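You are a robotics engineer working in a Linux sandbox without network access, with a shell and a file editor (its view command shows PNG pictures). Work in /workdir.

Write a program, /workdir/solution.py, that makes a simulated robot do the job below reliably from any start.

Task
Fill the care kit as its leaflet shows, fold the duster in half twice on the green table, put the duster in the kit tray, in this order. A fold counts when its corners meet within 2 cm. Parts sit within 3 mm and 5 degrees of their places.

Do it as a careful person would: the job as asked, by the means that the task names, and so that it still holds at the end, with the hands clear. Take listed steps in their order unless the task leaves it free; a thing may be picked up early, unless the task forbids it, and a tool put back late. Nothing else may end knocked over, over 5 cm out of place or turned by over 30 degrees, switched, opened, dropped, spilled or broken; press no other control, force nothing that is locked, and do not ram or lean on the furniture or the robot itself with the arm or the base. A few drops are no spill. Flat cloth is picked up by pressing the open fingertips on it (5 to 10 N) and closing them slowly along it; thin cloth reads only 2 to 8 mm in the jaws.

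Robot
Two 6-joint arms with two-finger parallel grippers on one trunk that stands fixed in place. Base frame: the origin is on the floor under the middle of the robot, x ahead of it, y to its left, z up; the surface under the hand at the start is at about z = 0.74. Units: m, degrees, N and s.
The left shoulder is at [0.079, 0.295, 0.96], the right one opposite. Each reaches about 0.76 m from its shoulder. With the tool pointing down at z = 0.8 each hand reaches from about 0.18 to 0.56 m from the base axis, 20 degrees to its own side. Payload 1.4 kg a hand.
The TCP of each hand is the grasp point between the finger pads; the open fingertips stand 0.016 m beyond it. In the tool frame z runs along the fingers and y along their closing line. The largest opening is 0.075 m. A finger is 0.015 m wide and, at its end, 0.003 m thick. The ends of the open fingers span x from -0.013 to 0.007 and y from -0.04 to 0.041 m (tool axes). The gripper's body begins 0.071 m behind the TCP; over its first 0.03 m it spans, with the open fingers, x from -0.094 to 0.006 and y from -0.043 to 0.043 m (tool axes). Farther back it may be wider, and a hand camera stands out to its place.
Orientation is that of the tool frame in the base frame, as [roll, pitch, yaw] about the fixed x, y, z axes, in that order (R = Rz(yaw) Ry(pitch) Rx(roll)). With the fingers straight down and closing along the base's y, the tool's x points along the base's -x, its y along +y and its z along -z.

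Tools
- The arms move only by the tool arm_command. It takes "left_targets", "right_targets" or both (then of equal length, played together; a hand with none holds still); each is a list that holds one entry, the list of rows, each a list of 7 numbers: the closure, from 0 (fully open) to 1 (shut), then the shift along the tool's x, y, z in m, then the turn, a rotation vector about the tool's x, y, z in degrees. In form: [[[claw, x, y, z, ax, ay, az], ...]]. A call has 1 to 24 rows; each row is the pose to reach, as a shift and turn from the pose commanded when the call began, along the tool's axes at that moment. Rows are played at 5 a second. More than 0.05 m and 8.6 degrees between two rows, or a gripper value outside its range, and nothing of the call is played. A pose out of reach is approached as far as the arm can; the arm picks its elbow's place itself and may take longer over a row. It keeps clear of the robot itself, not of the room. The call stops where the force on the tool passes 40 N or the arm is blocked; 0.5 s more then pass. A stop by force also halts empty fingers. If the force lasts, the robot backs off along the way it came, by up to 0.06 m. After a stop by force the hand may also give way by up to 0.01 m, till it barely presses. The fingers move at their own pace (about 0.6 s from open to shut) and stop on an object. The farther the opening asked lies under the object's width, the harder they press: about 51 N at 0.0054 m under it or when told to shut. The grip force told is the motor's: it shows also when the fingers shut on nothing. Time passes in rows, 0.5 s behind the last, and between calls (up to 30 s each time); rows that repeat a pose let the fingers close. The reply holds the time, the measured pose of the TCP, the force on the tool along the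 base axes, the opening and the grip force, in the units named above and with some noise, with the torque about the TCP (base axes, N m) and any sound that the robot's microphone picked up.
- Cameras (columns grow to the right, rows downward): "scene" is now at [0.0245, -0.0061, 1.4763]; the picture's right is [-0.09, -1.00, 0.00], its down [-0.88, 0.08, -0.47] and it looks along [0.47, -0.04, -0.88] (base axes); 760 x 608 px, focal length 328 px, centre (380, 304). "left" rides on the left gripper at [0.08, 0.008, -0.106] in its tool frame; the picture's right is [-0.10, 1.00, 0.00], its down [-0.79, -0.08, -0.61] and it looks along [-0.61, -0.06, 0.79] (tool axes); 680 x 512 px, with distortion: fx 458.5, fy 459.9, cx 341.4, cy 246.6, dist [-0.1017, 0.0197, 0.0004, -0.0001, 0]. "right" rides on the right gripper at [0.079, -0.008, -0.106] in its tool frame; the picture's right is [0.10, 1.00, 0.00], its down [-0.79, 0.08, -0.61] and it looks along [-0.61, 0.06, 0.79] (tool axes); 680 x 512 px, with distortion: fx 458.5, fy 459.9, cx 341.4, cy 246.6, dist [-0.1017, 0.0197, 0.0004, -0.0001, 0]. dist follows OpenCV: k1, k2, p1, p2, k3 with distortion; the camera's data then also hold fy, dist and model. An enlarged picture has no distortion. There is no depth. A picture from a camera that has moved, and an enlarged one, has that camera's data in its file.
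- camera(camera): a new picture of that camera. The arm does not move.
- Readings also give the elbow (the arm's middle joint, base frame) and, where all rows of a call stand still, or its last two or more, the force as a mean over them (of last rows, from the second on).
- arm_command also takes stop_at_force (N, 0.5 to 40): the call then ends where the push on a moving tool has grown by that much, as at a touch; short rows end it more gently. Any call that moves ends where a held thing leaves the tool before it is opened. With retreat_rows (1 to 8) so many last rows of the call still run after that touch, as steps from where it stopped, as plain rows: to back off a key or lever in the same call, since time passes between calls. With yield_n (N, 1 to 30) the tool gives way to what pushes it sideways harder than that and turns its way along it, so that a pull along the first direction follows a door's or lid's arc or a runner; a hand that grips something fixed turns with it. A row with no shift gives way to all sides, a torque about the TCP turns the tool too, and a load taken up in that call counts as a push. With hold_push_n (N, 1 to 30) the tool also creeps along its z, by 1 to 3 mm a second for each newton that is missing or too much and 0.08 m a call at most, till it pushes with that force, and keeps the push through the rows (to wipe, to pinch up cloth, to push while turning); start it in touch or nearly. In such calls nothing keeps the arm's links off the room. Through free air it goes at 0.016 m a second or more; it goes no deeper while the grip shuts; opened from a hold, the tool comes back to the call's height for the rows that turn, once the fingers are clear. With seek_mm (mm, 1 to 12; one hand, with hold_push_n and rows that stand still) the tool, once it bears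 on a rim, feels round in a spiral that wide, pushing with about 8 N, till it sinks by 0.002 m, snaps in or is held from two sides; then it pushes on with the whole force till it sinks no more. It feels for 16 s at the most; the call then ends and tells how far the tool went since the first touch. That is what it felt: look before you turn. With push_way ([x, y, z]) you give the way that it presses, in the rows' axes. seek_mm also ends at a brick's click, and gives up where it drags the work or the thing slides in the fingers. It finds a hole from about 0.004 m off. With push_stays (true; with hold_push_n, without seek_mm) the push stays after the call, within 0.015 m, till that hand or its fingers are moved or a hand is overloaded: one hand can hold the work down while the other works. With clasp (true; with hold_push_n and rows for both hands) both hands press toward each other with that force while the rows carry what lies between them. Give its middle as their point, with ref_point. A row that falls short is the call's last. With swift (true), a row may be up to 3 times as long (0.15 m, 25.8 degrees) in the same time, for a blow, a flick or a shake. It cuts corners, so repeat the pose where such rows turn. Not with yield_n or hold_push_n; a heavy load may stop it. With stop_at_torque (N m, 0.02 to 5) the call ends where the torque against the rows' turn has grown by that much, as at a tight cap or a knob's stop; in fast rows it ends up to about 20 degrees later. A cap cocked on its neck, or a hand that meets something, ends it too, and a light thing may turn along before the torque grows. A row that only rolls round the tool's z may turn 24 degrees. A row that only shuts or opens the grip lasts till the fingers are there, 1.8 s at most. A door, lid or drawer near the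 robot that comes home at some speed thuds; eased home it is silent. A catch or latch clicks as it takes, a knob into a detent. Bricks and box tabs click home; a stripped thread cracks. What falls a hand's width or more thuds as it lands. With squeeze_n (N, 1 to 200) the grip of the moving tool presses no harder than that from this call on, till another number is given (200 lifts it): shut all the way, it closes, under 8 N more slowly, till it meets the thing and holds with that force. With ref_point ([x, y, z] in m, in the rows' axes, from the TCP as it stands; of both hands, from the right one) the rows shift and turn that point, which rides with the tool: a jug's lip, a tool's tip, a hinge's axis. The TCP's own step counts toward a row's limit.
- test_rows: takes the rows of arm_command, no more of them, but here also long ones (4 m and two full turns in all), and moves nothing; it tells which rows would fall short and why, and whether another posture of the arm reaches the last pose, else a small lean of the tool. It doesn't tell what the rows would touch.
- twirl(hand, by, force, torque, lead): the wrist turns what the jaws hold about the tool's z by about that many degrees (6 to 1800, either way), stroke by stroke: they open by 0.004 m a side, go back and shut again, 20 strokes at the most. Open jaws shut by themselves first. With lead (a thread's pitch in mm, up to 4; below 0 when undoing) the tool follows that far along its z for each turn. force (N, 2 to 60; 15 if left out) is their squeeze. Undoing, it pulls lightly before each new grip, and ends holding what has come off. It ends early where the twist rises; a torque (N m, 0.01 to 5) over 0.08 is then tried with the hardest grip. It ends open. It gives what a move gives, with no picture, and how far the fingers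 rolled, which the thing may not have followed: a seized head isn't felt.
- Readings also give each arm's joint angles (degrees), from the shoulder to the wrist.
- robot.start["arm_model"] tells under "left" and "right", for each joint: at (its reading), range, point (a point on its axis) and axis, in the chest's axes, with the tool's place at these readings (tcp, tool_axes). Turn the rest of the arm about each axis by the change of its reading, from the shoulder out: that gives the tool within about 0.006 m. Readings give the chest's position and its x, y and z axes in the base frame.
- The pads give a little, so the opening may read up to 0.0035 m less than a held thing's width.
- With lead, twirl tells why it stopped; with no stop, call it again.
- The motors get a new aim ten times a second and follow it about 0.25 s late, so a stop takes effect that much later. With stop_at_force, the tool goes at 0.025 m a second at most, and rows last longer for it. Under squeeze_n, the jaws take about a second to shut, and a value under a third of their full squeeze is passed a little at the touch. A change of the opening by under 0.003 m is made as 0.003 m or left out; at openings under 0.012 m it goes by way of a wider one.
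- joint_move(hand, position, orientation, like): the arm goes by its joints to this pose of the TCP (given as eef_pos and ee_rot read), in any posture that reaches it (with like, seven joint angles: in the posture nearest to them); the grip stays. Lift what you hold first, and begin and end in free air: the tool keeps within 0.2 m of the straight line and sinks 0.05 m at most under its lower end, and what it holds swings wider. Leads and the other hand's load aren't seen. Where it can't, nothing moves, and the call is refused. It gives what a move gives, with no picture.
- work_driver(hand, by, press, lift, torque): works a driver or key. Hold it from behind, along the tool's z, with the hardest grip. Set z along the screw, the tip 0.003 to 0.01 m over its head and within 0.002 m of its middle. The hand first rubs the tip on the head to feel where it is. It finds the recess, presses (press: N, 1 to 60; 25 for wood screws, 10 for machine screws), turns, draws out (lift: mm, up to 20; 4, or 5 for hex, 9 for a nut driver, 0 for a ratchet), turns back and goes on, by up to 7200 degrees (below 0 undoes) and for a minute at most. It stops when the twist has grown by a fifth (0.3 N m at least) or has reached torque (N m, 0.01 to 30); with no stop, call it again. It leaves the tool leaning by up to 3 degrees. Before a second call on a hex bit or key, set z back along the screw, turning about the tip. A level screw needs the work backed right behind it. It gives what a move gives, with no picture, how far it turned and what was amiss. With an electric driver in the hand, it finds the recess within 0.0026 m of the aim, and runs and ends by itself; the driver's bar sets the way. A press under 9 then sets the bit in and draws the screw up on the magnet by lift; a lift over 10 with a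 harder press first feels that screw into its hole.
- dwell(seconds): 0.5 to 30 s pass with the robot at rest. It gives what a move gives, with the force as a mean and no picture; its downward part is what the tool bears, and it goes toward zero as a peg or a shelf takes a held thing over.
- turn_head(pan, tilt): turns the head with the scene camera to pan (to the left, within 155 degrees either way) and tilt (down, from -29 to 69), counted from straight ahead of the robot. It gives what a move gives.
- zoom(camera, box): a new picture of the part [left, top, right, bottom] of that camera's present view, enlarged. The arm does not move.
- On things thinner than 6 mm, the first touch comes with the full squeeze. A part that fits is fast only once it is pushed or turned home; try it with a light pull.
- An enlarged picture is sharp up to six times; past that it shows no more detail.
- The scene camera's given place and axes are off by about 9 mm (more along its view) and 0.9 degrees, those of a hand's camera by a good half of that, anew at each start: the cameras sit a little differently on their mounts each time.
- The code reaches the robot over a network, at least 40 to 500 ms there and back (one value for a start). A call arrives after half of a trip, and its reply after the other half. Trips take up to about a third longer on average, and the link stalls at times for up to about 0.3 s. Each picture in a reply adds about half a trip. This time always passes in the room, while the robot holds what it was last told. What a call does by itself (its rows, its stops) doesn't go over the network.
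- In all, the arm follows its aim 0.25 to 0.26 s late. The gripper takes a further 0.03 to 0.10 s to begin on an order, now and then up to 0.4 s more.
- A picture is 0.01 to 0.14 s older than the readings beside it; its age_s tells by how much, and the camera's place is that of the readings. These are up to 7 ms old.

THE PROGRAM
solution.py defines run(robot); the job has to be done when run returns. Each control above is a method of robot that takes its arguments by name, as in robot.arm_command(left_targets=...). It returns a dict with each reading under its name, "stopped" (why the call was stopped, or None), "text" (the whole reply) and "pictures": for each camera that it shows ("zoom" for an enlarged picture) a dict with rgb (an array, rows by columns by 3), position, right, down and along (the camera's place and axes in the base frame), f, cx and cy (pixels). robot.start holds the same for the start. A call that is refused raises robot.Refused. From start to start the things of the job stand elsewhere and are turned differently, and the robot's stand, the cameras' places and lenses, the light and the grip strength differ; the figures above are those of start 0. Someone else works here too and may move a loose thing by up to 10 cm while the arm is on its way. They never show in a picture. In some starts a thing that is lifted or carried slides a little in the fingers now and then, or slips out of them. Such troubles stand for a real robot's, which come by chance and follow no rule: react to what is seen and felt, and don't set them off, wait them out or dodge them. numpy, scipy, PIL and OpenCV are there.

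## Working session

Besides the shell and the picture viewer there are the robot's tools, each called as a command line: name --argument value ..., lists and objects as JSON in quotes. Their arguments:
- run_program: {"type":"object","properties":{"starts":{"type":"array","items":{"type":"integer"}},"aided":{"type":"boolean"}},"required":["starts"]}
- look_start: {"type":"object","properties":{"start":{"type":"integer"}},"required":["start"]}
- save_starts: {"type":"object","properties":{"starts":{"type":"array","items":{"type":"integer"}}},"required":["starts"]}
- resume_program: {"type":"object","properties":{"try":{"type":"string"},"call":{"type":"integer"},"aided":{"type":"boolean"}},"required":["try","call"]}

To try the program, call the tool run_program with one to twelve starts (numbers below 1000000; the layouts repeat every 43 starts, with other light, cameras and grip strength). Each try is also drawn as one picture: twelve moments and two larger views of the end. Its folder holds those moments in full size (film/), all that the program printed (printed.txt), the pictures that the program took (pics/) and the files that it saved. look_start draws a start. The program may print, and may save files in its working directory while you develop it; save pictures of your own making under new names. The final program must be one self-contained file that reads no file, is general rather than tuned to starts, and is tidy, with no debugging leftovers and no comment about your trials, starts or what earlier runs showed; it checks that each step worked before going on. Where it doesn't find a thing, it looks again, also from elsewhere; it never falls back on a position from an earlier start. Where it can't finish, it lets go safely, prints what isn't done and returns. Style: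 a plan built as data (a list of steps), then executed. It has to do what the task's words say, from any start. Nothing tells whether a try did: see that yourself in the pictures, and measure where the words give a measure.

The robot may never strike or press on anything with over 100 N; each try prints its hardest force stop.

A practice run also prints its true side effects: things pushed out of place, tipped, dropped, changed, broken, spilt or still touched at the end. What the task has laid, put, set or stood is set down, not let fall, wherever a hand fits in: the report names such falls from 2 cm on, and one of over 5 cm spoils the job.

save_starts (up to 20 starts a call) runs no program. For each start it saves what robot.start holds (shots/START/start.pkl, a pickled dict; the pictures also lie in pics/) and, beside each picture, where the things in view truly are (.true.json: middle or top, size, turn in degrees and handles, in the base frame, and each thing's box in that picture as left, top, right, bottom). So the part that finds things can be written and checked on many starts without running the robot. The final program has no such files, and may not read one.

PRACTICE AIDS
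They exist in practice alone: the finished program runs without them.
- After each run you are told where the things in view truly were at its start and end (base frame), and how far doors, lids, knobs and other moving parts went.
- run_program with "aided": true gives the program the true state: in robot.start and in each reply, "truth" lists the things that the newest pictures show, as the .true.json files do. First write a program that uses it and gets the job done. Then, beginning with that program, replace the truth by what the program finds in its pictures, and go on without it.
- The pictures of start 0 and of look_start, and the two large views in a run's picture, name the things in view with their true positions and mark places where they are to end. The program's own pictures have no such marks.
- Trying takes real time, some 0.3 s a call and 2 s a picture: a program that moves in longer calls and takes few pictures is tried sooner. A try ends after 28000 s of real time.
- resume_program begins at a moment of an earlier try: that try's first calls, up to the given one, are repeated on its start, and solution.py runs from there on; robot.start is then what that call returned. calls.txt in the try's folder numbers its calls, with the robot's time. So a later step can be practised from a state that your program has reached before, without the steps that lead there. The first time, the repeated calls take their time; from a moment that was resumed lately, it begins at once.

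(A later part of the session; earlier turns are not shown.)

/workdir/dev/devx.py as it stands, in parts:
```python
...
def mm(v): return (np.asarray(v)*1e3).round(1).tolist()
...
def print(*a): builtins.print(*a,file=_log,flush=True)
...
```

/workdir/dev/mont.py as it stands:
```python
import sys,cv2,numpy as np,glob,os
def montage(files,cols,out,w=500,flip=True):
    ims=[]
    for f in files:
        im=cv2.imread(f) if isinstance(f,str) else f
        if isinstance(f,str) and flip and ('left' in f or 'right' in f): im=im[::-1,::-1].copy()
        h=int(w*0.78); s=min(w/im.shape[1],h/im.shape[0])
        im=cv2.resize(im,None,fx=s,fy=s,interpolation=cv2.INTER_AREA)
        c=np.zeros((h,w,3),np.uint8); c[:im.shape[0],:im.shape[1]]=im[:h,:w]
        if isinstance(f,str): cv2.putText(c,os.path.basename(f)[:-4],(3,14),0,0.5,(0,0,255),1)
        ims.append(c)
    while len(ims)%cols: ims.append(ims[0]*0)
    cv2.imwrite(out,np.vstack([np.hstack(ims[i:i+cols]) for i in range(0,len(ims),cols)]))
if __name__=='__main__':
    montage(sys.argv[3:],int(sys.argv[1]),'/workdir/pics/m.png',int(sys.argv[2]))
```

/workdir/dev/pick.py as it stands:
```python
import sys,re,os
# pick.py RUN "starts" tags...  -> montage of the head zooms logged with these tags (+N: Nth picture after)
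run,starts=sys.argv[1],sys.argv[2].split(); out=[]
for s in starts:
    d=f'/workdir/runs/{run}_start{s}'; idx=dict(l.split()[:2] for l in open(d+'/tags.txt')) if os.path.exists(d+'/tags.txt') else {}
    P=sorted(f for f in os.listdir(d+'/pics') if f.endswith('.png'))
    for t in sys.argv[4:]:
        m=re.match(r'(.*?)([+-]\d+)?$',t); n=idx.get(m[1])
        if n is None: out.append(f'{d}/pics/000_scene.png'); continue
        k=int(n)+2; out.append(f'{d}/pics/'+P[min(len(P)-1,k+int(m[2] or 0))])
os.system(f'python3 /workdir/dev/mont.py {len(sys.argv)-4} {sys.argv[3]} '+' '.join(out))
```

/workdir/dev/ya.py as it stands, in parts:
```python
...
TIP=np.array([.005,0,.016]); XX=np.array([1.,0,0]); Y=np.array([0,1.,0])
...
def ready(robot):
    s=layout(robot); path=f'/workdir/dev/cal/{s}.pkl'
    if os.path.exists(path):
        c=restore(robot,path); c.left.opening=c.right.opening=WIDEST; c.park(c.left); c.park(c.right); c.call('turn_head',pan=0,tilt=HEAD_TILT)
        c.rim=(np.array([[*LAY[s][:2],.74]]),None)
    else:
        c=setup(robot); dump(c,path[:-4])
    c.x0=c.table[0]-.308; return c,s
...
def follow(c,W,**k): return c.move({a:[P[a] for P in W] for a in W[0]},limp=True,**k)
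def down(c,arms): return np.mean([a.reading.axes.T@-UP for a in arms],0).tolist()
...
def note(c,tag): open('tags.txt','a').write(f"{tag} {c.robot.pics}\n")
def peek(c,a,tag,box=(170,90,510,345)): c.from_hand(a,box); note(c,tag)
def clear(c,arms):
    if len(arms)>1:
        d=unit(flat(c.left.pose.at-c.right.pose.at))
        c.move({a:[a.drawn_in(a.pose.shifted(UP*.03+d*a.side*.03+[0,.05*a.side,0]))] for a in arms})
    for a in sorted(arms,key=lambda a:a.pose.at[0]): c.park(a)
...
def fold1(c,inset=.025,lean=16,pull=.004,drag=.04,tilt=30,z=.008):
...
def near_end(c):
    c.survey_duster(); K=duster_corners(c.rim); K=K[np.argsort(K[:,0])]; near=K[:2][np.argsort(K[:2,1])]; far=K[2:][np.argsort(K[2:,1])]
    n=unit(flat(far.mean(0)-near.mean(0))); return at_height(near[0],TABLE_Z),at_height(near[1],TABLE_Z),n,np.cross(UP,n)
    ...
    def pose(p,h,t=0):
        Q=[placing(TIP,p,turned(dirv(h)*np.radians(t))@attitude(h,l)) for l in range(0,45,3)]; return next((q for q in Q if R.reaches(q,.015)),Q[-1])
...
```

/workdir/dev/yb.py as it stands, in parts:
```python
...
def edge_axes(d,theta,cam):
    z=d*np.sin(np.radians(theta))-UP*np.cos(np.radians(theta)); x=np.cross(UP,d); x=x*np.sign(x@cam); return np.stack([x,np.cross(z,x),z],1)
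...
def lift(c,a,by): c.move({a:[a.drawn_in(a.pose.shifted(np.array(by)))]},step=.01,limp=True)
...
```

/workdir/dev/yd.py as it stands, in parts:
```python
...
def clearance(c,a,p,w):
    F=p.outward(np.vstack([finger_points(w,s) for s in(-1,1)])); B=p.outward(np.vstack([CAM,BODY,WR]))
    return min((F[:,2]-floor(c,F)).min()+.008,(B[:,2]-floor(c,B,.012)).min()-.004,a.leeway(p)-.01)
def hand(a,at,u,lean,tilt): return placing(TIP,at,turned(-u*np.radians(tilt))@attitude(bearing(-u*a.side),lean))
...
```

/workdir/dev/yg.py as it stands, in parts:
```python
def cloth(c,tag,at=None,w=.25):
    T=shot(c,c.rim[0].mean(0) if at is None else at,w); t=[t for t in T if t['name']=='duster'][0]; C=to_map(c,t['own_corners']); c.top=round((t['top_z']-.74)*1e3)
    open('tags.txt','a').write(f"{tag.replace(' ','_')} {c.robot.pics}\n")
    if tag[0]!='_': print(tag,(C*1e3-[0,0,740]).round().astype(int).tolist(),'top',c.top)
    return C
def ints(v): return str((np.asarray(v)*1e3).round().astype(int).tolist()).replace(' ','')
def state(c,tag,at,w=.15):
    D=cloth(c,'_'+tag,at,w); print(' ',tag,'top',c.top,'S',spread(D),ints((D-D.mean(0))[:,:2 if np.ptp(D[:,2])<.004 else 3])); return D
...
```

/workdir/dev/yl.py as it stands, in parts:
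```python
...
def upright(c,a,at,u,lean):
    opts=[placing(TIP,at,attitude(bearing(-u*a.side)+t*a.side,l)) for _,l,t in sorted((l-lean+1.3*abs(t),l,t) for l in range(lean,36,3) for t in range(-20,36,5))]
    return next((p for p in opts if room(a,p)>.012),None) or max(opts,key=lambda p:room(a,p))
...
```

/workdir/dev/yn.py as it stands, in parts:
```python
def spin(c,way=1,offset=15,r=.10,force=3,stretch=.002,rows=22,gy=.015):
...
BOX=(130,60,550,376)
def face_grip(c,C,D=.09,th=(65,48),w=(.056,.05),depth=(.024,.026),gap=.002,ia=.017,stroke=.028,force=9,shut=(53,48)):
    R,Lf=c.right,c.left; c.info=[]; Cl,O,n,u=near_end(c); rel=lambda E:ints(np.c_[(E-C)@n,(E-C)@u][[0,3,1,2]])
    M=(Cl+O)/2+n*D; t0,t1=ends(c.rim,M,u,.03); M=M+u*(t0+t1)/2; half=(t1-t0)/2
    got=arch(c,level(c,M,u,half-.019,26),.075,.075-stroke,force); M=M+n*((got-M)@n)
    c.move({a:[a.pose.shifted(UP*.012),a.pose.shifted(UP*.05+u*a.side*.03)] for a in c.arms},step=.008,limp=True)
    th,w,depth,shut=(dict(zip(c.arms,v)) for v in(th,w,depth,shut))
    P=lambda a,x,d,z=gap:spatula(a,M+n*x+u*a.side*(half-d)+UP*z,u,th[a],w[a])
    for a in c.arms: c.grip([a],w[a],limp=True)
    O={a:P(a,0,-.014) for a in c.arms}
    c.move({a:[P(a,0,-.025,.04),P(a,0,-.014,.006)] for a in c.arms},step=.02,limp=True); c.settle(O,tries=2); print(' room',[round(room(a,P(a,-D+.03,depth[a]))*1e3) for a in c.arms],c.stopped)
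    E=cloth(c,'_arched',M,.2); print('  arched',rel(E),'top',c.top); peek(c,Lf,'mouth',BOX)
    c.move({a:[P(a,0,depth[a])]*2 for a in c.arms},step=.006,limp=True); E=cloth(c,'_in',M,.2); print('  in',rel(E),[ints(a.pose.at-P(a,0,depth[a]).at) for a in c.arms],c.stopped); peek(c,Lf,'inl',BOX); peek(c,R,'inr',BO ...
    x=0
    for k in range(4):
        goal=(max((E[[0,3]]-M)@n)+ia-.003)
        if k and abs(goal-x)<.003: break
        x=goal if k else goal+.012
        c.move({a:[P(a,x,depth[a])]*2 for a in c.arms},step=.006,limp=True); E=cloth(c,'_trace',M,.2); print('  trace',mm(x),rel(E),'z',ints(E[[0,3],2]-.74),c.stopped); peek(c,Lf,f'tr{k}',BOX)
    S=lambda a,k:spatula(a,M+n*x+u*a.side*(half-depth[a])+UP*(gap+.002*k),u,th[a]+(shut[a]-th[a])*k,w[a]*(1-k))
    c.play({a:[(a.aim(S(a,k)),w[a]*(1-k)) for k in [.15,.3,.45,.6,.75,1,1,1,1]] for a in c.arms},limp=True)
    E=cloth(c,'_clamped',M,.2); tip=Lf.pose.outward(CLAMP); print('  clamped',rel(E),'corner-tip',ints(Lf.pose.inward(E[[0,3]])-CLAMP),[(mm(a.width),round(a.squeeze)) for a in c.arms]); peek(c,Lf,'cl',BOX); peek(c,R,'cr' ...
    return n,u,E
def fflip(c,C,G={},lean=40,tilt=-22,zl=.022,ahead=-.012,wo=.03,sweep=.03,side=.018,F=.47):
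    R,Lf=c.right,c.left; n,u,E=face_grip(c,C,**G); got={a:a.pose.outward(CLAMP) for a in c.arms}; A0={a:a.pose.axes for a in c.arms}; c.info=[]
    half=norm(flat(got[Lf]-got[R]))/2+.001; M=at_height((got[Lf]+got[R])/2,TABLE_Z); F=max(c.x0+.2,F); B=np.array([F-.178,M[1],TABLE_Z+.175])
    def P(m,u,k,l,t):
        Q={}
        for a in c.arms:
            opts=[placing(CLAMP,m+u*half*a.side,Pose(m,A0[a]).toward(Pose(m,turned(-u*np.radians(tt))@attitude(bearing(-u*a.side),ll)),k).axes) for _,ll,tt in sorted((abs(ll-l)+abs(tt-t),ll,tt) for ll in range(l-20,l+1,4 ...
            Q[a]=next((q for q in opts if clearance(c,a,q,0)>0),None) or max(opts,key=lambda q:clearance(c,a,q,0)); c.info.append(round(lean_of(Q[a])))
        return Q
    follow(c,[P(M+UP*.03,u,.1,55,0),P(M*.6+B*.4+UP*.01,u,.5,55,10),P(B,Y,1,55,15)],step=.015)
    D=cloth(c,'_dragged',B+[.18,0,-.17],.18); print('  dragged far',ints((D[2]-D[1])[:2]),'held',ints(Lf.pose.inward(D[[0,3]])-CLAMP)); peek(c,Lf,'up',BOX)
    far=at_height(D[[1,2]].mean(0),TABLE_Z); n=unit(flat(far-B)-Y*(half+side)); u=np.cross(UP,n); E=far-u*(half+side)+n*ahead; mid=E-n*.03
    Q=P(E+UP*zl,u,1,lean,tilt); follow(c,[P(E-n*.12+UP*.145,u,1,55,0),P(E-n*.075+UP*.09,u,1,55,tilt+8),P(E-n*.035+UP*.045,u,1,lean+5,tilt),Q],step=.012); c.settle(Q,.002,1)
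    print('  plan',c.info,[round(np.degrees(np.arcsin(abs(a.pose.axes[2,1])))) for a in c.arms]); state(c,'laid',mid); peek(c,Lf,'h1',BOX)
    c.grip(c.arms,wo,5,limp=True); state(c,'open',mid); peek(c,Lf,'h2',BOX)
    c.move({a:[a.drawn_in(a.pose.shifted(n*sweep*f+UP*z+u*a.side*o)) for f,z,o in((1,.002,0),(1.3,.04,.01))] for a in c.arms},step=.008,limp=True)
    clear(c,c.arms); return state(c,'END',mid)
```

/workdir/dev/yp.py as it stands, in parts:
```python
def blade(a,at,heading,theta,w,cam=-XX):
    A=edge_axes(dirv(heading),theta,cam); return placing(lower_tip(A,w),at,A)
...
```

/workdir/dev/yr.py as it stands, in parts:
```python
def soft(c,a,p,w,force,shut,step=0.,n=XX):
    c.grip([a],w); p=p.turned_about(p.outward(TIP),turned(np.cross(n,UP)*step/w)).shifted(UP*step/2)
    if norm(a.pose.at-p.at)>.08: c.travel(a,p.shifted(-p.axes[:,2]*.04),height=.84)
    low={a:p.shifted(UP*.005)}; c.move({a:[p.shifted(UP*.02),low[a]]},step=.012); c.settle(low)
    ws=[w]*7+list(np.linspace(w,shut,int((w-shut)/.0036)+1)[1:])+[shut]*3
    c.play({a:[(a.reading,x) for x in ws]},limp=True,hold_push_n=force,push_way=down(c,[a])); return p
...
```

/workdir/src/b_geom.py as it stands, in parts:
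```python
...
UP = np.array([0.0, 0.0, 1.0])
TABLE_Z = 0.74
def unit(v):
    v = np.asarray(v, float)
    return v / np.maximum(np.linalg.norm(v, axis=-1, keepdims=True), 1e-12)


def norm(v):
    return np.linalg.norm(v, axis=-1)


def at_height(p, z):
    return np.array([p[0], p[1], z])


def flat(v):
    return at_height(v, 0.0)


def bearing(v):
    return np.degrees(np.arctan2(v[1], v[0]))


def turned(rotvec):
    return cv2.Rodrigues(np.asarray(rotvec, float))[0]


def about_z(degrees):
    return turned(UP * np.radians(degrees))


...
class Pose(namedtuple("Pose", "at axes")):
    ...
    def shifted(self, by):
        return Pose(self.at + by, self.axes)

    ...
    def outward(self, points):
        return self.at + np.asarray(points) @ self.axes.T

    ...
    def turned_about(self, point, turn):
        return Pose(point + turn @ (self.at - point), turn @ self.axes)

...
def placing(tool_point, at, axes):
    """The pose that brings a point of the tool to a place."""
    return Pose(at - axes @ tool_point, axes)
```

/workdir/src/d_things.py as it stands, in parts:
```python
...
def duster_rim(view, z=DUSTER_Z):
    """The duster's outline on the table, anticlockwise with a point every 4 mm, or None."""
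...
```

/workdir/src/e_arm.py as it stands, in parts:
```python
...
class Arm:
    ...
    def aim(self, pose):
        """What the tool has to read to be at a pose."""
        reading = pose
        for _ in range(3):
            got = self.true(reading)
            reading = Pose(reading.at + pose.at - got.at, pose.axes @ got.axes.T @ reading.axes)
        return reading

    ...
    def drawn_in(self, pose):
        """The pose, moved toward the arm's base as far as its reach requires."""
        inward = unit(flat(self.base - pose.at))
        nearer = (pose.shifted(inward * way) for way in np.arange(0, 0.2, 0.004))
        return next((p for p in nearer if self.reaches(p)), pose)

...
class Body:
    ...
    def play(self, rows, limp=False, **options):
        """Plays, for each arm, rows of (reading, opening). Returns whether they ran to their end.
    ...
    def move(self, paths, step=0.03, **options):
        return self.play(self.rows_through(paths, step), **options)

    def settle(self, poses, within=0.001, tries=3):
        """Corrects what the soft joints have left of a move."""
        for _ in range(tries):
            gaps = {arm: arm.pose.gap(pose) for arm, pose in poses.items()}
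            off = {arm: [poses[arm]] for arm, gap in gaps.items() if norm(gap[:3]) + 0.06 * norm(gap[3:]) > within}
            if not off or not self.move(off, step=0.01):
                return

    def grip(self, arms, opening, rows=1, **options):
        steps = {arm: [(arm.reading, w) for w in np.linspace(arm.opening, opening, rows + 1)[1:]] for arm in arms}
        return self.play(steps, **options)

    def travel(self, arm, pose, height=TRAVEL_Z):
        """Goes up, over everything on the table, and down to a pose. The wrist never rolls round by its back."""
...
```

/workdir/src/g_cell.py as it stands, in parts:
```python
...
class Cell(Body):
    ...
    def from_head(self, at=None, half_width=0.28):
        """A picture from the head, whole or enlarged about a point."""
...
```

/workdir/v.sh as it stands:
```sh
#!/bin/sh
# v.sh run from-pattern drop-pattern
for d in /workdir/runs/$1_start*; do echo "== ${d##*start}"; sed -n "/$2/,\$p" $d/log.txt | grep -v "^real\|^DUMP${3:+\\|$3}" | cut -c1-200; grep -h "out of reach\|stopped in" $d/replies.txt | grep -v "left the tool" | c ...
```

View /workdir/pics/m1.png

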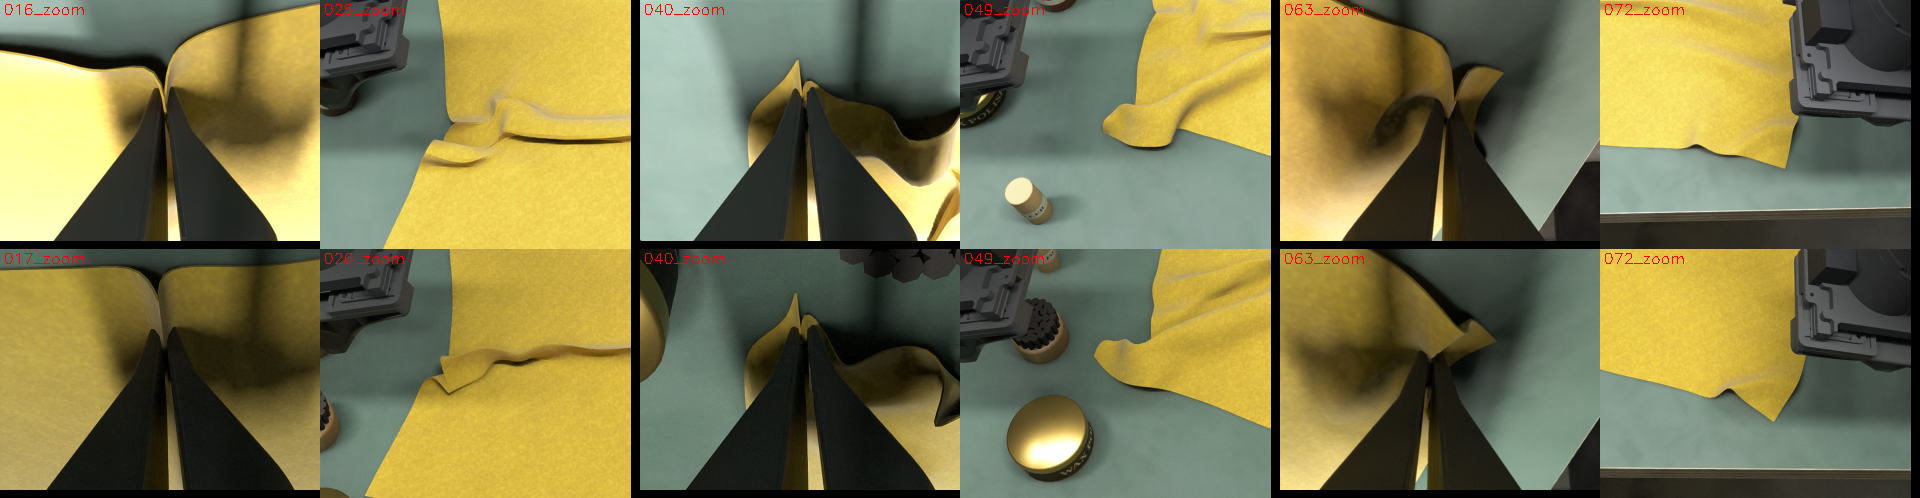

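View /workdir/pics/m.png

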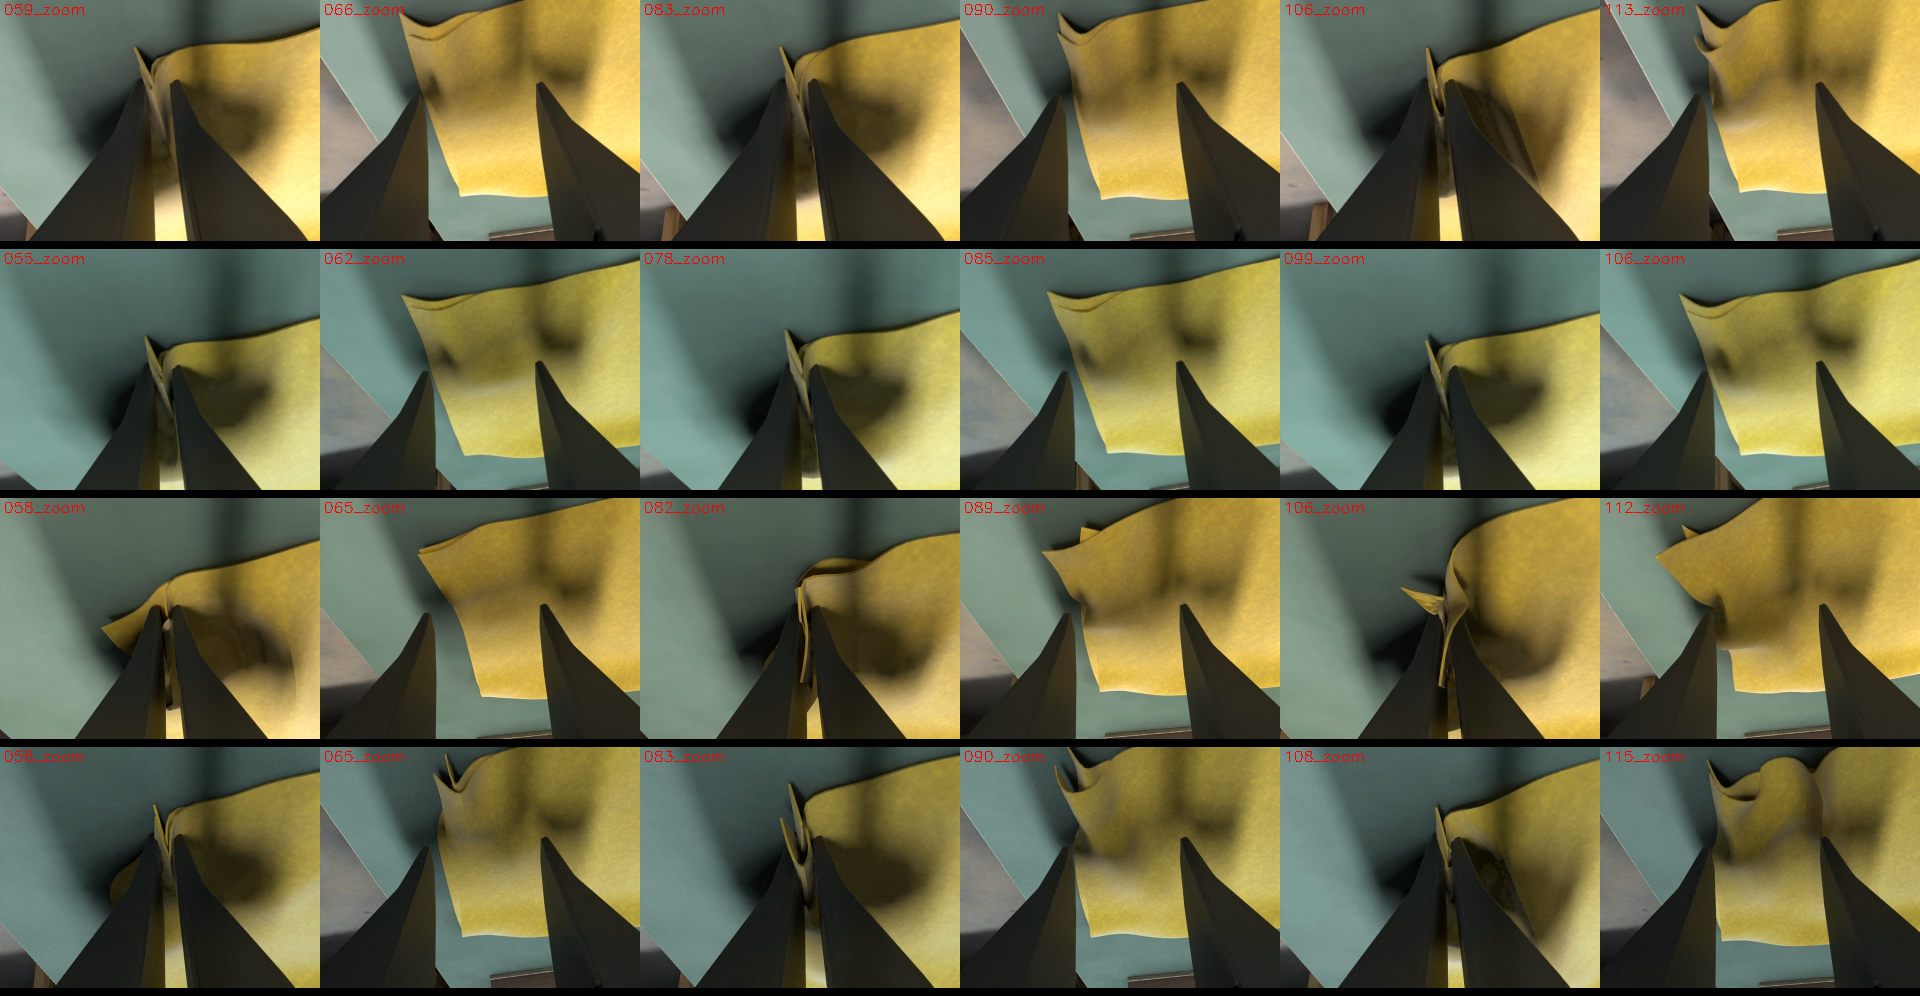

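```bash
cd /workdir
cat > dev/ys.py <<'EOF'
def rolled(a,u,theta,tau,rho,h=0):
    A=edge_axes(about_z(h*a.side)@(-u*a.side),theta,-XX); return turned(-u*np.radians(tau))@A@about_z(rho*np.sign(A[2,1]))
def held_arch(c,C,w0=.066,a0=.003,stroke=.022,lat=.05,rlean=36,force=9,theta=58,w=.042,depth=.021,gap=.002,off=-.006,h=0,st=0.):
    R,Lf=c.right,c.left; Cl,O,n,u=near_end(c); rel=lambda E:ints(np.c_[(E-C)@n,(E-C)@u][[0,3,1,2]]); v=unit(flat(O-Cl))
    p=upright(c,R,O-v*lat+n*(a0+w0/2),u,rlean) if rlean<36 else hand(R,O-v*lat+n*(a0+w0/2),u,rlean,0)
    p=p.turned_about(p.outward(TIP),turned(np.cross(n,UP)*st/w0)); c.grip([R],w0); c.grip([Lf],w); c.travel(R,p.shifted(-p.axes[:,2]*.04),height=.84)
    low={R:p.shifted(UP*.005)}; c.move({R:[low[R]]},step=.01); c.settle(low)
    ws=[w0]*7+np.repeat(np.linspace(w0,w0-stroke,int(stroke/.0033)+1)[1:],2).tolist()+[w0-stroke]
    c.play({R:[(R.reading,x) for x in ws]},limp=True,hold_push_n=force,push_way=down(c,[R]),push_stays=True)
    got=R.pose.outward(TIP); print(' arch',ints(got-p.outward(TIP)),mm(R.width),c.stopped and c.stopped[:50]); E0=O+n*((got-O)@n+off)
    P=lambda d,z=gap,w=w,t=theta:blade(Lf,E0-u*d+n*(d-.01)*np.tan(np.radians(h))+UP*z,bearing(-u)+h,t,w)
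    c.travel(Lf,P(-.03,.04),height=.84); c.move({Lf:[P(-.016,.006)]},step=.02,limp=True); c.settle({Lf:P(-.014)},tries=2); peek(c,Lf,'mouth',BOX); E=cloth(c,'_arched',O,.12); print('  arched',rel(E),'z',ints(E[[0,3],2]-.74),'top',c.top)
    c.move({Lf:[P(depth)]*2},step=.006,limp=True); print('  in',ints(Lf.pose.at-P(depth).at),c.stopped and c.stopped[:50]); peek(c,Lf,'inl',BOX)
    c.play({Lf:[(Lf.aim(P(depth,gap+.003*k,w*(1-k),theta+(53-theta)*k)),w*(1-k)) for k in [.15,.3,.45,.6,.75,1,1,1,1]]},limp=True); peek(c,Lf,'cl0',BOX)
    c.grip([R],w0,3,limp=True); lift(c,R,UP*.04-u*.03); lift(c,R,UP*.03-u*.16)
    E=cloth(c,'_clamped',O+n*.1-u*.08,.2); tip=Lf.pose.outward(TIP); print('  clamped',rel(E),'corner-tip',ints(np.c_[(E-tip)@n,(E-tip)@u,(E-tip)@UP][[0,3]]),mm(Lf.width),round(Lf.squeeze)); peek(c,Lf,'cl',BOX)
    return n,u,E,np.mean([norm((E[i]-tip)@np.c_[n,UP*0]) for i in(0,3)]),depth
def f3(c,C,G={},rlean=28,tilt=-25,zl=.018,rz=.012,more=.008,wo=.03,fwd=.012,F=.47,slack=.002,ic=.022,rgrip=.028,side=.003,rho=100,lean=40):
    R,Lf=c.right,c.left; n,u,D,tail,depth=held_arch(c,C,**G); c.info=[]; E=at_height(Lf.pose.outward(TIP),TABLE_Z); h=G.get('h',0)
    rim=duster_rim(c.from_head(E+n*.08-u*.06,.2))[0]; note(c,'rim'); K=rim[(rim@(-n-u)).argmax()]; K[2]=TABLE_Z
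    soft(c,R,upright(c,R,K+n*.0125+u*ic,u,rlean),.041,8,.003,.0005,n); D=cloth(c,'_both',E+n*.1,.2); got={a:a.pose.outward(TIP) for a in c.arms}
    half=(got[Lf]-got[R])@u/2-slack/2; M=at_height((got[Lf]+got[R])/2,TABLE_Z); print('  right',mm(R.width),round(R.squeeze),'half',mm(half),'skew',mm((got[Lf]-got[R])@n),'tail',mm(tail))
    F=max(c.x0+.2,F); B=np.array([F-.178,M[1],TABLE_Z+.17])
    def P(m,u,t,theta,rho,k=0.):
        n=np.cross(u,UP); L=[hand(R,m-u*half+k*(n*(tail+more-rgrip)+UP*(rz-zl)),u,rlean,tt) for tt in sorted(range(t-20,t+41,3),key=lambda tt:abs(tt-t))]
        O=sorted((abs(a-theta)+abs(b-t)+abs(r-rho),a,b,r) for a in range(theta-25,theta+1,5) for b in range(t-10,t+41,5) for r in range(rho-30,rho+1,5))
        mk=lambda o:placing(TIP,m+u*half,rolled(Lf,u,*o[1:],h*(1-min(1,rho/70)))); o=next((o for o in O if clearance(c,Lf,mk(o),0)>0),O[0]); c.info.append(o[1:])
        return {R:next((q for q in L if clearance(c,R,q,0)>0),L[0]),Lf:mk(o)}
    follow(c,[P(M+UP*.03,u,5,53,15),P(M*.6+B*.4+UP*.01,u,10,60,45),P(B,Y,10,70,70)],step=.015)
    D=cloth(c,'_dragged',B+[.18,0,-.17],.18); print('  dragged far',ints((D[2]-D[1])[:2]),'at',mm(D[1,0]),'held',ints(D[[0,3]]-Lf.pose.outward(TIP))); peek(c,Lf,'up',BOX)
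    far=at_height(D[[1,2]].mean(0),TABLE_Z); o=half+depth+side; n=unit(flat(far-B)-Y*o); u=np.cross(UP,n); E=far-u*o-n*(tail+more); mid=E-n*.03
    Q=P(E+UP*zl,u,tilt,lean,rho,1); follow(c,[P(E-n*.12+UP*.135,u,0,70,90,.3),P(E-n*.075+UP*.08,u,tilt+8,60,rho,.6),P(E-n*.04+UP*.04,u,tilt,lean+5,rho,1),Q],step=.012); c.settle(Q,.002,1)
    print('  plan',c.info); state(c,'laid',mid); peek(c,Lf,'h1',BOX)
    c.grip(c.arms,wo,6,limp=True); peek(c,Lf,'h2',BOX); c.move({a:[a.drawn_in(a.pose.shifted(n*fwd*k+UP*z+u*a.side*o)) for k,z,o in((1,.004,.004),(1.3,.04,.02))] for a in c.arms},step=.008,limp=True)
    clear(c,c.arms); D=state(c,'END',mid); print('   vs far',ints(np.c_[(D-far)@n,(D-far)@u,D[:,2]-.74][[0,3,1,2]])); return D
def experiment(robot):
    c,s=ready(robot); fold1(c); C=spin(c,1)
    P={0:dict(),8:dict(G=dict(w0=.075,stroke=.028,a0=.004,off=-.008)),10:dict(G=dict(a0=-.004,st=.0007,w0=.07,stroke=.026)),14:dict(G=dict(a0=-.004,st=.0007,w0=.058,stroke=.022,lat=.042,off=-.004,rlean=38)),28:dict(G=dict(a0=.008,w0=.06,stroke=.02,h=15)),29:dict(G=dict(a0=-.004,st=.0007,w0=.075,stroke=.03,lat=.055,h=15,off=-.009))}[s]; print('VAR',P)
    f3(c,C,**P)
EOF
./mk.sh dev/ya.py dev/yb.py dev/yd.py dev/yg.py dev/yi.py dev/yk.py dev/yl.py dev/yn.py dev/yp.py dev/yr.py dev/ys.py
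```

```text
(no output)
```

run_program --starts '[0,8,10,14,28,29]' --aided true

```text
start 0: the program ran to its end; ended at 155 s after 82 calls; force stops 0; side effects: none; picture: runs/059_start0/film.png
truly, at the start (base frame, m): polish tin middle [0.356, 0.335, 0.755], turned 120.0 degrees; oil bottle middle [0.445, 0.283, 0.779], turned 68.0 degrees; buffing brush middle [0.637, 0.288, 0.759], turned 42.0 degrees; filler stick middle [0.701, 0.227, 0.765], turned -64.0 degrees; filler stick middle [0.264, 0.264, 0.765], turned -78.0 degrees; duster middle [0.423, 0.032, 0.74], its own corners [[0.253, 0.196, 0.741], [0.262, -0.128, 0.741], [0.585, -0.125, 0.741], [0.576, 0.198, 0.741]], 100% lying open; green table top [0.535, -0.02, 0.74], turned -90.0 degrees; kit tray top [0.389, -0.286, 0.745], turned -90.0 degrees; kit tray middle [0.43, -0.286, 0.753], turned -90.0 degrees
truly, at the end (base frame, m): polish tin middle [0.356, 0.335, 0.755], turned 120.0 degrees; oil bottle middle [0.445, 0.283, 0.779], turned 68.0 degrees; buffing brush middle [0.637, 0.288, 0.759], turned 42.0 degrees; filler stick middle [0.701, 0.227, 0.765], turned -64.0 degrees; filler stick middle [0.264, 0.264, 0.765], turned -78.0 degrees; duster middle [0.419, 0.082, 0.745], its own corners [[0.419, 0.081, 0.764], [0.499, 0.127, 0.741], [0.507, 0.131, 0.742], [0.52, 0.137, 0.749]], 28% lying open; green table top [0.535, -0.02, 0.74], turned -90.0 degrees; kit tray top [0.389, -0.286, 0.745], turned -90.0 degrees

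start 8: the program ran to its end; ended at 167 s after 83 calls; force stops 0; side effects: none; picture: runs/059_start8/film.png
truly, at the start (base frame, m): polish tin middle [0.301, 0.248, 0.755], turned 179.0 degrees; oil bottle middle [0.621, 0.328, 0.779], turned 78.0 degrees; buffing brush middle [0.386, 0.275, 0.759], turned 40.0 degrees; filler stick middle [0.478, 0.333, 0.765], turned -32.0 degrees; filler stick middle [0.456, 0.285, 0.765], turned -167.0 degrees; duster middle [0.434, 0.024, 0.74], its own corners [[0.269, 0.193, 0.741], [0.268, -0.131, 0.741], [0.591, -0.137, 0.741], [0.592, 0.186, 0.741]], 100% lying open; green table top [0.535, -0.02, 0.74], turned -90.0 degrees; kit tray top [0.389, -0.286, 0.745], turned -90.0 degrees; kit tray middle [0.43, -0.286, 0.753], turned -90.0 degrees
truly, at the end (base frame, m): polish tin middle [0.301, 0.248, 0.755], turned 179.0 degrees; oil bottle middle [0.621, 0.328, 0.779], turned 78.0 degrees; buffing brush middle [0.386, 0.275, 0.759], turned 40.0 degrees; filler stick middle [0.478, 0.333, 0.765], turned -32.0 degrees; filler stick middle [0.456, 0.285, 0.765], turned -167.0 degrees; duster middle [0.418, 0.058, 0.745], its own corners [[0.485, 0.116, 0.77], [0.496, 0.111, 0.741], [0.503, 0.113, 0.741], [0.509, 0.126, 0.744]], 27% lying open; green table top [0.535, -0.02, 0.74], turned -90.0 degrees; kit tray top [0.389, -0.286, 0.745], turned -90.0 degrees

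start 10: the program ran to its end; ended at 174 s after 80 calls; force stops 0; side effects: none; picture: runs/059_start10/film.png
truly, at the start (base frame, m): polish tin middle [0.428, 0.342, 0.755], turned -80.0 degrees; oil bottle middle [0.648, 0.422, 0.779], turned -50.0 degrees; buffing brush middle [0.514, 0.308, 0.759], turned -131.0 degrees; filler stick middle [0.561, 0.388, 0.765], turned 73.0 degrees; filler stick middle [0.338, 0.396, 0.765], turned 82.0 degrees; duster middle [0.489, 0.084, 0.74], its own corners [[0.312, 0.242, 0.741], [0.333, -0.081, 0.741], [0.655, -0.067, 0.741], [0.635, 0.256, 0.741]], 100% lying open; green table top [0.585, 0.03, 0.74], turned -90.0 degrees; kit tray top [0.439, -0.236, 0.745], turned -90.0 degrees; kit tray middle [0.48, -0.236, 0.753], turned -90.0 degrees
truly, at the end (base frame, m): polish tin middle [0.428, 0.342, 0.755], turned -80.0 degrees; oil bottle middle [0.648, 0.422, 0.779], turned -50.0 degrees; buffing brush middle [0.514, 0.308, 0.759], turned -131.0 degrees; filler stick middle [0.561, 0.388, 0.765], turned 73.0 degrees; filler stick middle [0.338, 0.396, 0.765], turned 82.0 degrees; duster middle [0.436, 0.082, 0.746], its own corners [[0.428, 0.148, 0.751], [0.509, 0.136, 0.741], [0.516, 0.14, 0.741], [0.523, 0.161, 0.741]], 26% lying open; green table top [0.585, 0.03, 0.74], turned -90.0 degrees; kit tray top [0.439, -0.236, 0.745], turned -90.0 degrees

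start 14: the program ran to its end; ended at 160 s after 82 calls; force stops 0; side effects: none; picture: runs/059_start14/film.png
truly, at the start (base frame, m): polish tin middle [0.423, 0.418, 0.755], turned 28.0 degrees; oil bottle middle [0.679, 0.383, 0.779], turned -144.0 degrees; buffing brush middle [0.544, 0.39, 0.759], turned 39.0 degrees; filler stick middle [0.738, 0.304, 0.765], turned 170.0 degrees; filler stick middle [0.523, 0.318, 0.765], turned 159.0 degrees; duster middle [0.537, 0.109, 0.74], its own corners [[0.358, 0.264, 0.741], [0.383, -0.058, 0.741], [0.705, -0.04, 0.741], [0.68, 0.282, 0.741]], 100% lying open; green table top [0.635, 0.03, 0.74], turned -90.0 degrees; kit tray top [0.489, -0.236, 0.745], turned -90.0 degrees; kit tray middle [0.53, -0.236, 0.753], turned -90.0 degrees
truly, at the end (base frame, m): polish tin middle [0.423, 0.418, 0.755], turned 28.0 degrees; oil bottle middle [0.679, 0.383, 0.779], turned -144.0 degrees; buffing brush middle [0.544, 0.39, 0.759], turned 39.0 degrees; filler stick middle [0.738, 0.304, 0.765], turned 170.0 degrees; filler stick middle [0.523, 0.318, 0.765], turned 159.0 degrees; duster middle [0.463, 0.055, 0.747], its own corners [[0.419, 0.075, 0.758], [0.54, 0.121, 0.741], [0.536, 0.13, 0.741], [0.554, 0.129, 0.741]], 26% lying open; green table top [0.635, 0.03, 0.74], turned -90.0 degrees; kit tray top [0.489, -0.236, 0.745], turned -90.0 degrees

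start 28: the program ran to its end; ended at 157 s after 84 calls; force stops 0; side effects: none; picture: runs/059_start28/film.png
truly, at the start (base frame, m): polish tin middle [0.632, 0.287, 0.755], turned 166.0 degrees; oil bottle middle [0.336, 0.251, 0.779], turned -75.0 degrees; buffing brush middle [0.282, 0.401, 0.759], turned -177.0 degrees; filler stick middle [0.551, 0.331, 0.765], turned 133.0 degrees; filler stick middle [0.334, 0.373, 0.765], turned -18.0 degrees; duster middle [0.435, 0.049, 0.74], its own corners [[0.238, 0.181, 0.741], [0.303, -0.136, 0.741], [0.621, -0.077, 0.741], [0.556, 0.239, 0.741]], 100% lying open; green table top [0.535, -0.02, 0.74], turned -90.0 degrees; kit tray top [0.389, -0.286, 0.745], turned -90.0 degrees; kit tray middle [0.43, -0.286, 0.753], turned -90.0 degrees
truly, at the end (base frame, m): polish tin middle [0.632, 0.287, 0.755], turned 166.0 degrees; oil bottle middle [0.336, 0.251, 0.779], turned -75.0 degrees; buffing brush middle [0.282, 0.401, 0.759], turned -177.0 degrees; filler stick middle [0.551, 0.331, 0.765], turned 133.0 degrees; filler stick middle [0.334, 0.373, 0.765], turned -18.0 degrees; duster middle [0.408, 0.058, 0.745], its own corners [[0.489, 0.124, 0.752], [0.483, 0.119, 0.741], [0.49, 0.119, 0.742], [0.494, 0.123, 0.749]], 27% lying open; green table top [0.535, -0.02, 0.74], turned -90.0 degrees; kit tray top [0.389, -0.286, 0.745], turned -90.0 degrees

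start 29: the program ran to its end; ended at 165 s after 83 calls; force stops 0; side effects: none; picture: runs/059_start29/film.png
truly, at the start (base frame, m): polish tin middle [0.556, 0.252, 0.755], turned -106.0 degrees; oil bottle middle [0.402, 0.236, 0.779], turned -160.0 degrees; buffing brush middle [0.468, 0.302, 0.759], turned -52.0 degrees; filler stick middle [0.468, 0.389, 0.765], turned -61.0 degrees; filler stick middle [0.609, 0.331, 0.765], turned 7.0 degrees; duster middle [0.549, 0.019, 0.74], its own corners [[0.373, 0.178, 0.741], [0.391, -0.145, 0.741], [0.714, -0.133, 0.741], [0.696, 0.189, 0.741]], 100% lying open; green table top [0.635, -0.02, 0.74], turned -90.0 degrees; kit tray top [0.489, -0.286, 0.745], turned -90.0 degrees; kit tray middle [0.53, -0.286, 0.753], turned -90.0 degrees
truly, at the end (base frame, m): polish tin middle [0.556, 0.252, 0.755], turned -106.0 degrees; oil bottle middle [0.402, 0.236, 0.779], turned -160.0 degrees; buffing brush middle [0.468, 0.302, 0.759], turned -52.0 degrees; filler stick middle [0.468, 0.389, 0.765], turned -61.0 degrees; filler stick middle [0.609, 0.331, 0.765], turned 7.0 degrees; duster middle [0.472, 0.007, 0.745], its own corners [[0.431, 0.058, 0.75], [0.549, 0.076, 0.741], [0.556, 0.075, 0.741], [0.558, 0.083, 0.745]], 27% lying open; green table top [0.635, -0.02, 0.74], turned -90.0 degrees; kit tray top [0.489, -0.286, 0.745], turned -90.0 degrees
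```

```bash
cd /workdir && ./v.sh 059 spun; python3 dev/pick.py 059 "0 8 10 14 28 29" 280 mouth inl cl _both h1 h2 _END
```

```text
== 0
spun None GAPS [4,-4] [4,0] angle -3
VAR {}
 arch [4,14,-2] 43.0 None
  arched [[6,10],[4,8],[-4,2],[-4,2]] z [1,2] top 16
  in [0,1,0] None
  clamped [[28,-13],[17,-7],[-16,11],[-21,15]] corner-tip [[-5,13,3],[-12,16,5]] 3.0 6
  right 4.5 9 half 40.7 skew 7.2 tail 8.3
  dragged far [-1,4] at 452.7 held [[-25,-17,-3],[-18,2,13]]
  plan [(53, 5, 15), (60, 10, 45), (70, 10, 70), (25, -25, 85), (55, 0, 65), (50, -17, 70), (40, -25, 80)]
  laid top 40 S 100.1 [[-47,-26,9],[28,21,-16],[36,26,-16],[-17,-21,23]]
  END top 32 S 116.5 [[-67,-39,15],[13,8,-8],[21,12,-7],[33,19,0]]
   vs far [[-51,-37,24],[62,-14,9],[39,-17,1],[48,-16,2]]
== 10
spun None GAPS [5,-4] [5,5] angle -4
VAR {'G': {'a0': -0.004, 'st': 0.0007, 'w0': 0.07, 'stroke': 0.026}}
 arch [6,6,-1] 43.7 None
  arched [[7,-2],[4,2],[-4,2],[-4,1]] z [2,6] top 22
  in [0,-1,2] None
  clamped [[31,-16],[14,-3],[-6,4],[-6,3]] corner-tip [[1,10,-2],[-11,19,20]] 2.2 58
  right 4.1 11 half 39.4 skew 1.9 tail 5.8
  dragged far [4,5] at 474.3 held [[-9,4,-1],[-6,21,21]]
  plan [(53, 5, 15), (60, 10, 45), (70, 10, 70), (35, -25, 100), (70, 0, 90), (55, -17, 100), (45, -25, 100)]
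  laid top 46 S 59.0 [[-26,-15,11],[13,6,-20],[19,11,-17],[-5,-3,25]]
  END top 42 S 96.4 [[-66,1,7],[15,-10,-3],[22,-6,-3],[29,15,-3]]
   vs far [[-54,6,11],[42,11,1],[26,-13,1],[33,-10,1]]
== 14
spun None GAPS [0,-6] [7,1] angle -7
VAR {'G': {'a0': -0.004, 'st': 0.0007, 'w0': 0.058, 'stroke': 0.022, 'lat': 0.042, 'off': -0.004, 'rlean': 38}}
 arch [5,15,-2] 35.4 None
  arched [[7,11],[3,12],[0,0],[-1,0]] z [1,3] top 16
  in [1,7,-3] None
  clamped [[11,-13],[27,-8],[-2,3],[-13,9]] corner-tip [[-11,18,4],[6,17,14]] 1.8 34
  right 6.9 36 half 43.3 skew 0.5 tail 8.6
  dragged far [-4,9] at 516.3 held [[-62,-68,-58],[2,19,5]]
  plan [(53, 5, 15), (60, 10, 45), (70, 10, 70), (35, -20, 100), (70, 0, 90), (60, -17, 100), (45, -25, 100)]
  laid top 40 S 130.1 [[-86,-34,6],[35,10,-13],[31,19,-12],[21,6,21]]
  END top 42 S 146.4 [[-93,-39,13],[28,7,-4],[24,16,-4],[42,15,-4]]
   vs far [[-115,-55,18],[19,3,1],[5,-5,1],[1,4,1]]
== 28
spun None GAPS [5,-4] [5,1] angle -4
VAR {'G': {'a0': 0.008, 'w0': 0.06, 'stroke': 0.02, 'h': 15}}
 arch [2,10,-1] 39.7 None
  arched [[5,8],[7,9],[-5,2],[-6,2]] z [1,2] top 20
  in [0,0,0] None
  clamped [[28,-16],[0,-3],[-12,7],[-12,7]] corner-tip [[-11,8,-8],[-34,17,1]] 2.5 29
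  right 3.7 4 half 42.7 skew 19.0 tail 22.3
  dragged far [4,1] at 463.3 held [[-18,1,-10],[-29,12,14]]
  plan [(53, 5, 15), (60, 10, 45), (70, 10, 70), (30, -25, 85), (60, 0, 70), (55, -17, 75), (40, -25, 85)]
  laid top 59 S 84.0 [[-44,-9,3],[26,16,-21],[32,16,-20],[-15,-23,37]]
  END top 28 S 14.2 [[0,3,6],[-6,-2,-5],[1,-2,-4],[5,2,3]]
   vs far [[30,-4,12],[34,-6,9],[23,-8,1],[30,-9,2]]
== 29
spun None GAPS [3,-6] [6,-2] angle -3
VAR {'G': {'a0': -0.004, 'st': 0.0007, 'w0': 0.075, 'stroke': 0.03, 'lat': 0.055, 'h': 15, 'off': -0.009}}
 arch [2,2,-1] 43.7 None
  arched [[7,-2],[4,-2],[-11,3],[-11,4]] z [1,1] top 24
  in [-1,0,-1] None
  clamped [[21,5],[7,-3],[-13,3],[-13,4]] corner-tip [[-13,29,0],[-23,15,15]] 1.6 48
  right 8.6 25 half 48.1 skew 4.4 tail 17.7
  dragged far [6,-1] at 528.5 held [[-51,-91,-81],[-11,16,26]]
  plan [(53, 5, 15), (60, 10, 45), (70, 10, 70), (35, -15, 100), (70, 0, 90), (55, -17, 100), (45, -25, 100)]
  laid top 47 S 130.0 [[-85,-20,7],[31,13,-17],[38,12,-17],[16,-6,29]]
  END top 33 S 129.5 [[-92,-16,6],[25,3,-3],[32,2,-3],[34,10,1]]
   vs far [[-108,-24,10],[18,4,5],[9,-3,1],[16,-4,1]]
== 8
spun None GAPS [5,-3] [4,2] angle -3
VAR {'G': {'w0': 0.075, 'stroke': 0.028, 'a0': 0.004, 'off': -0.008}}
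 arch [3,11,-1] 46.2 None
  arched [[13,10],[11,9],[-8,5],[-8,5]] z [1,2] top 29
  in [-2,1,-2] None
  clamped [[25,4],[0,-2],[-8,5],[-8,5]] corner-tip [[-14,31,-8],[-33,22,1]] 2.1 32
  right 3.3 40 half 41.6 skew 11.2 tail 23.7
  dragged far [3,3] at 464.5 held [[-31,10,11],[-15,2,37]]
  plan [(53, 5, 15), (60, 10, 45), (70, 10, 70), (30, -25, 85), (65, 0, 65), (55, -17, 75), (45, -25, 80)]
  laid top 52 S 95.2 [[-44,-13,26],[22,18,-25],[30,19,-24],[-9,-24,25]]
  END top 39 S 36.8 [[-13,0,21],[-2,-5,-8],[5,-4,-8],[11,9,-5]]
   vs far [[16,-5,30],[41,0,4],[26,-12,1],[33,-12,1]]
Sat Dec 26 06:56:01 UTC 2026
```

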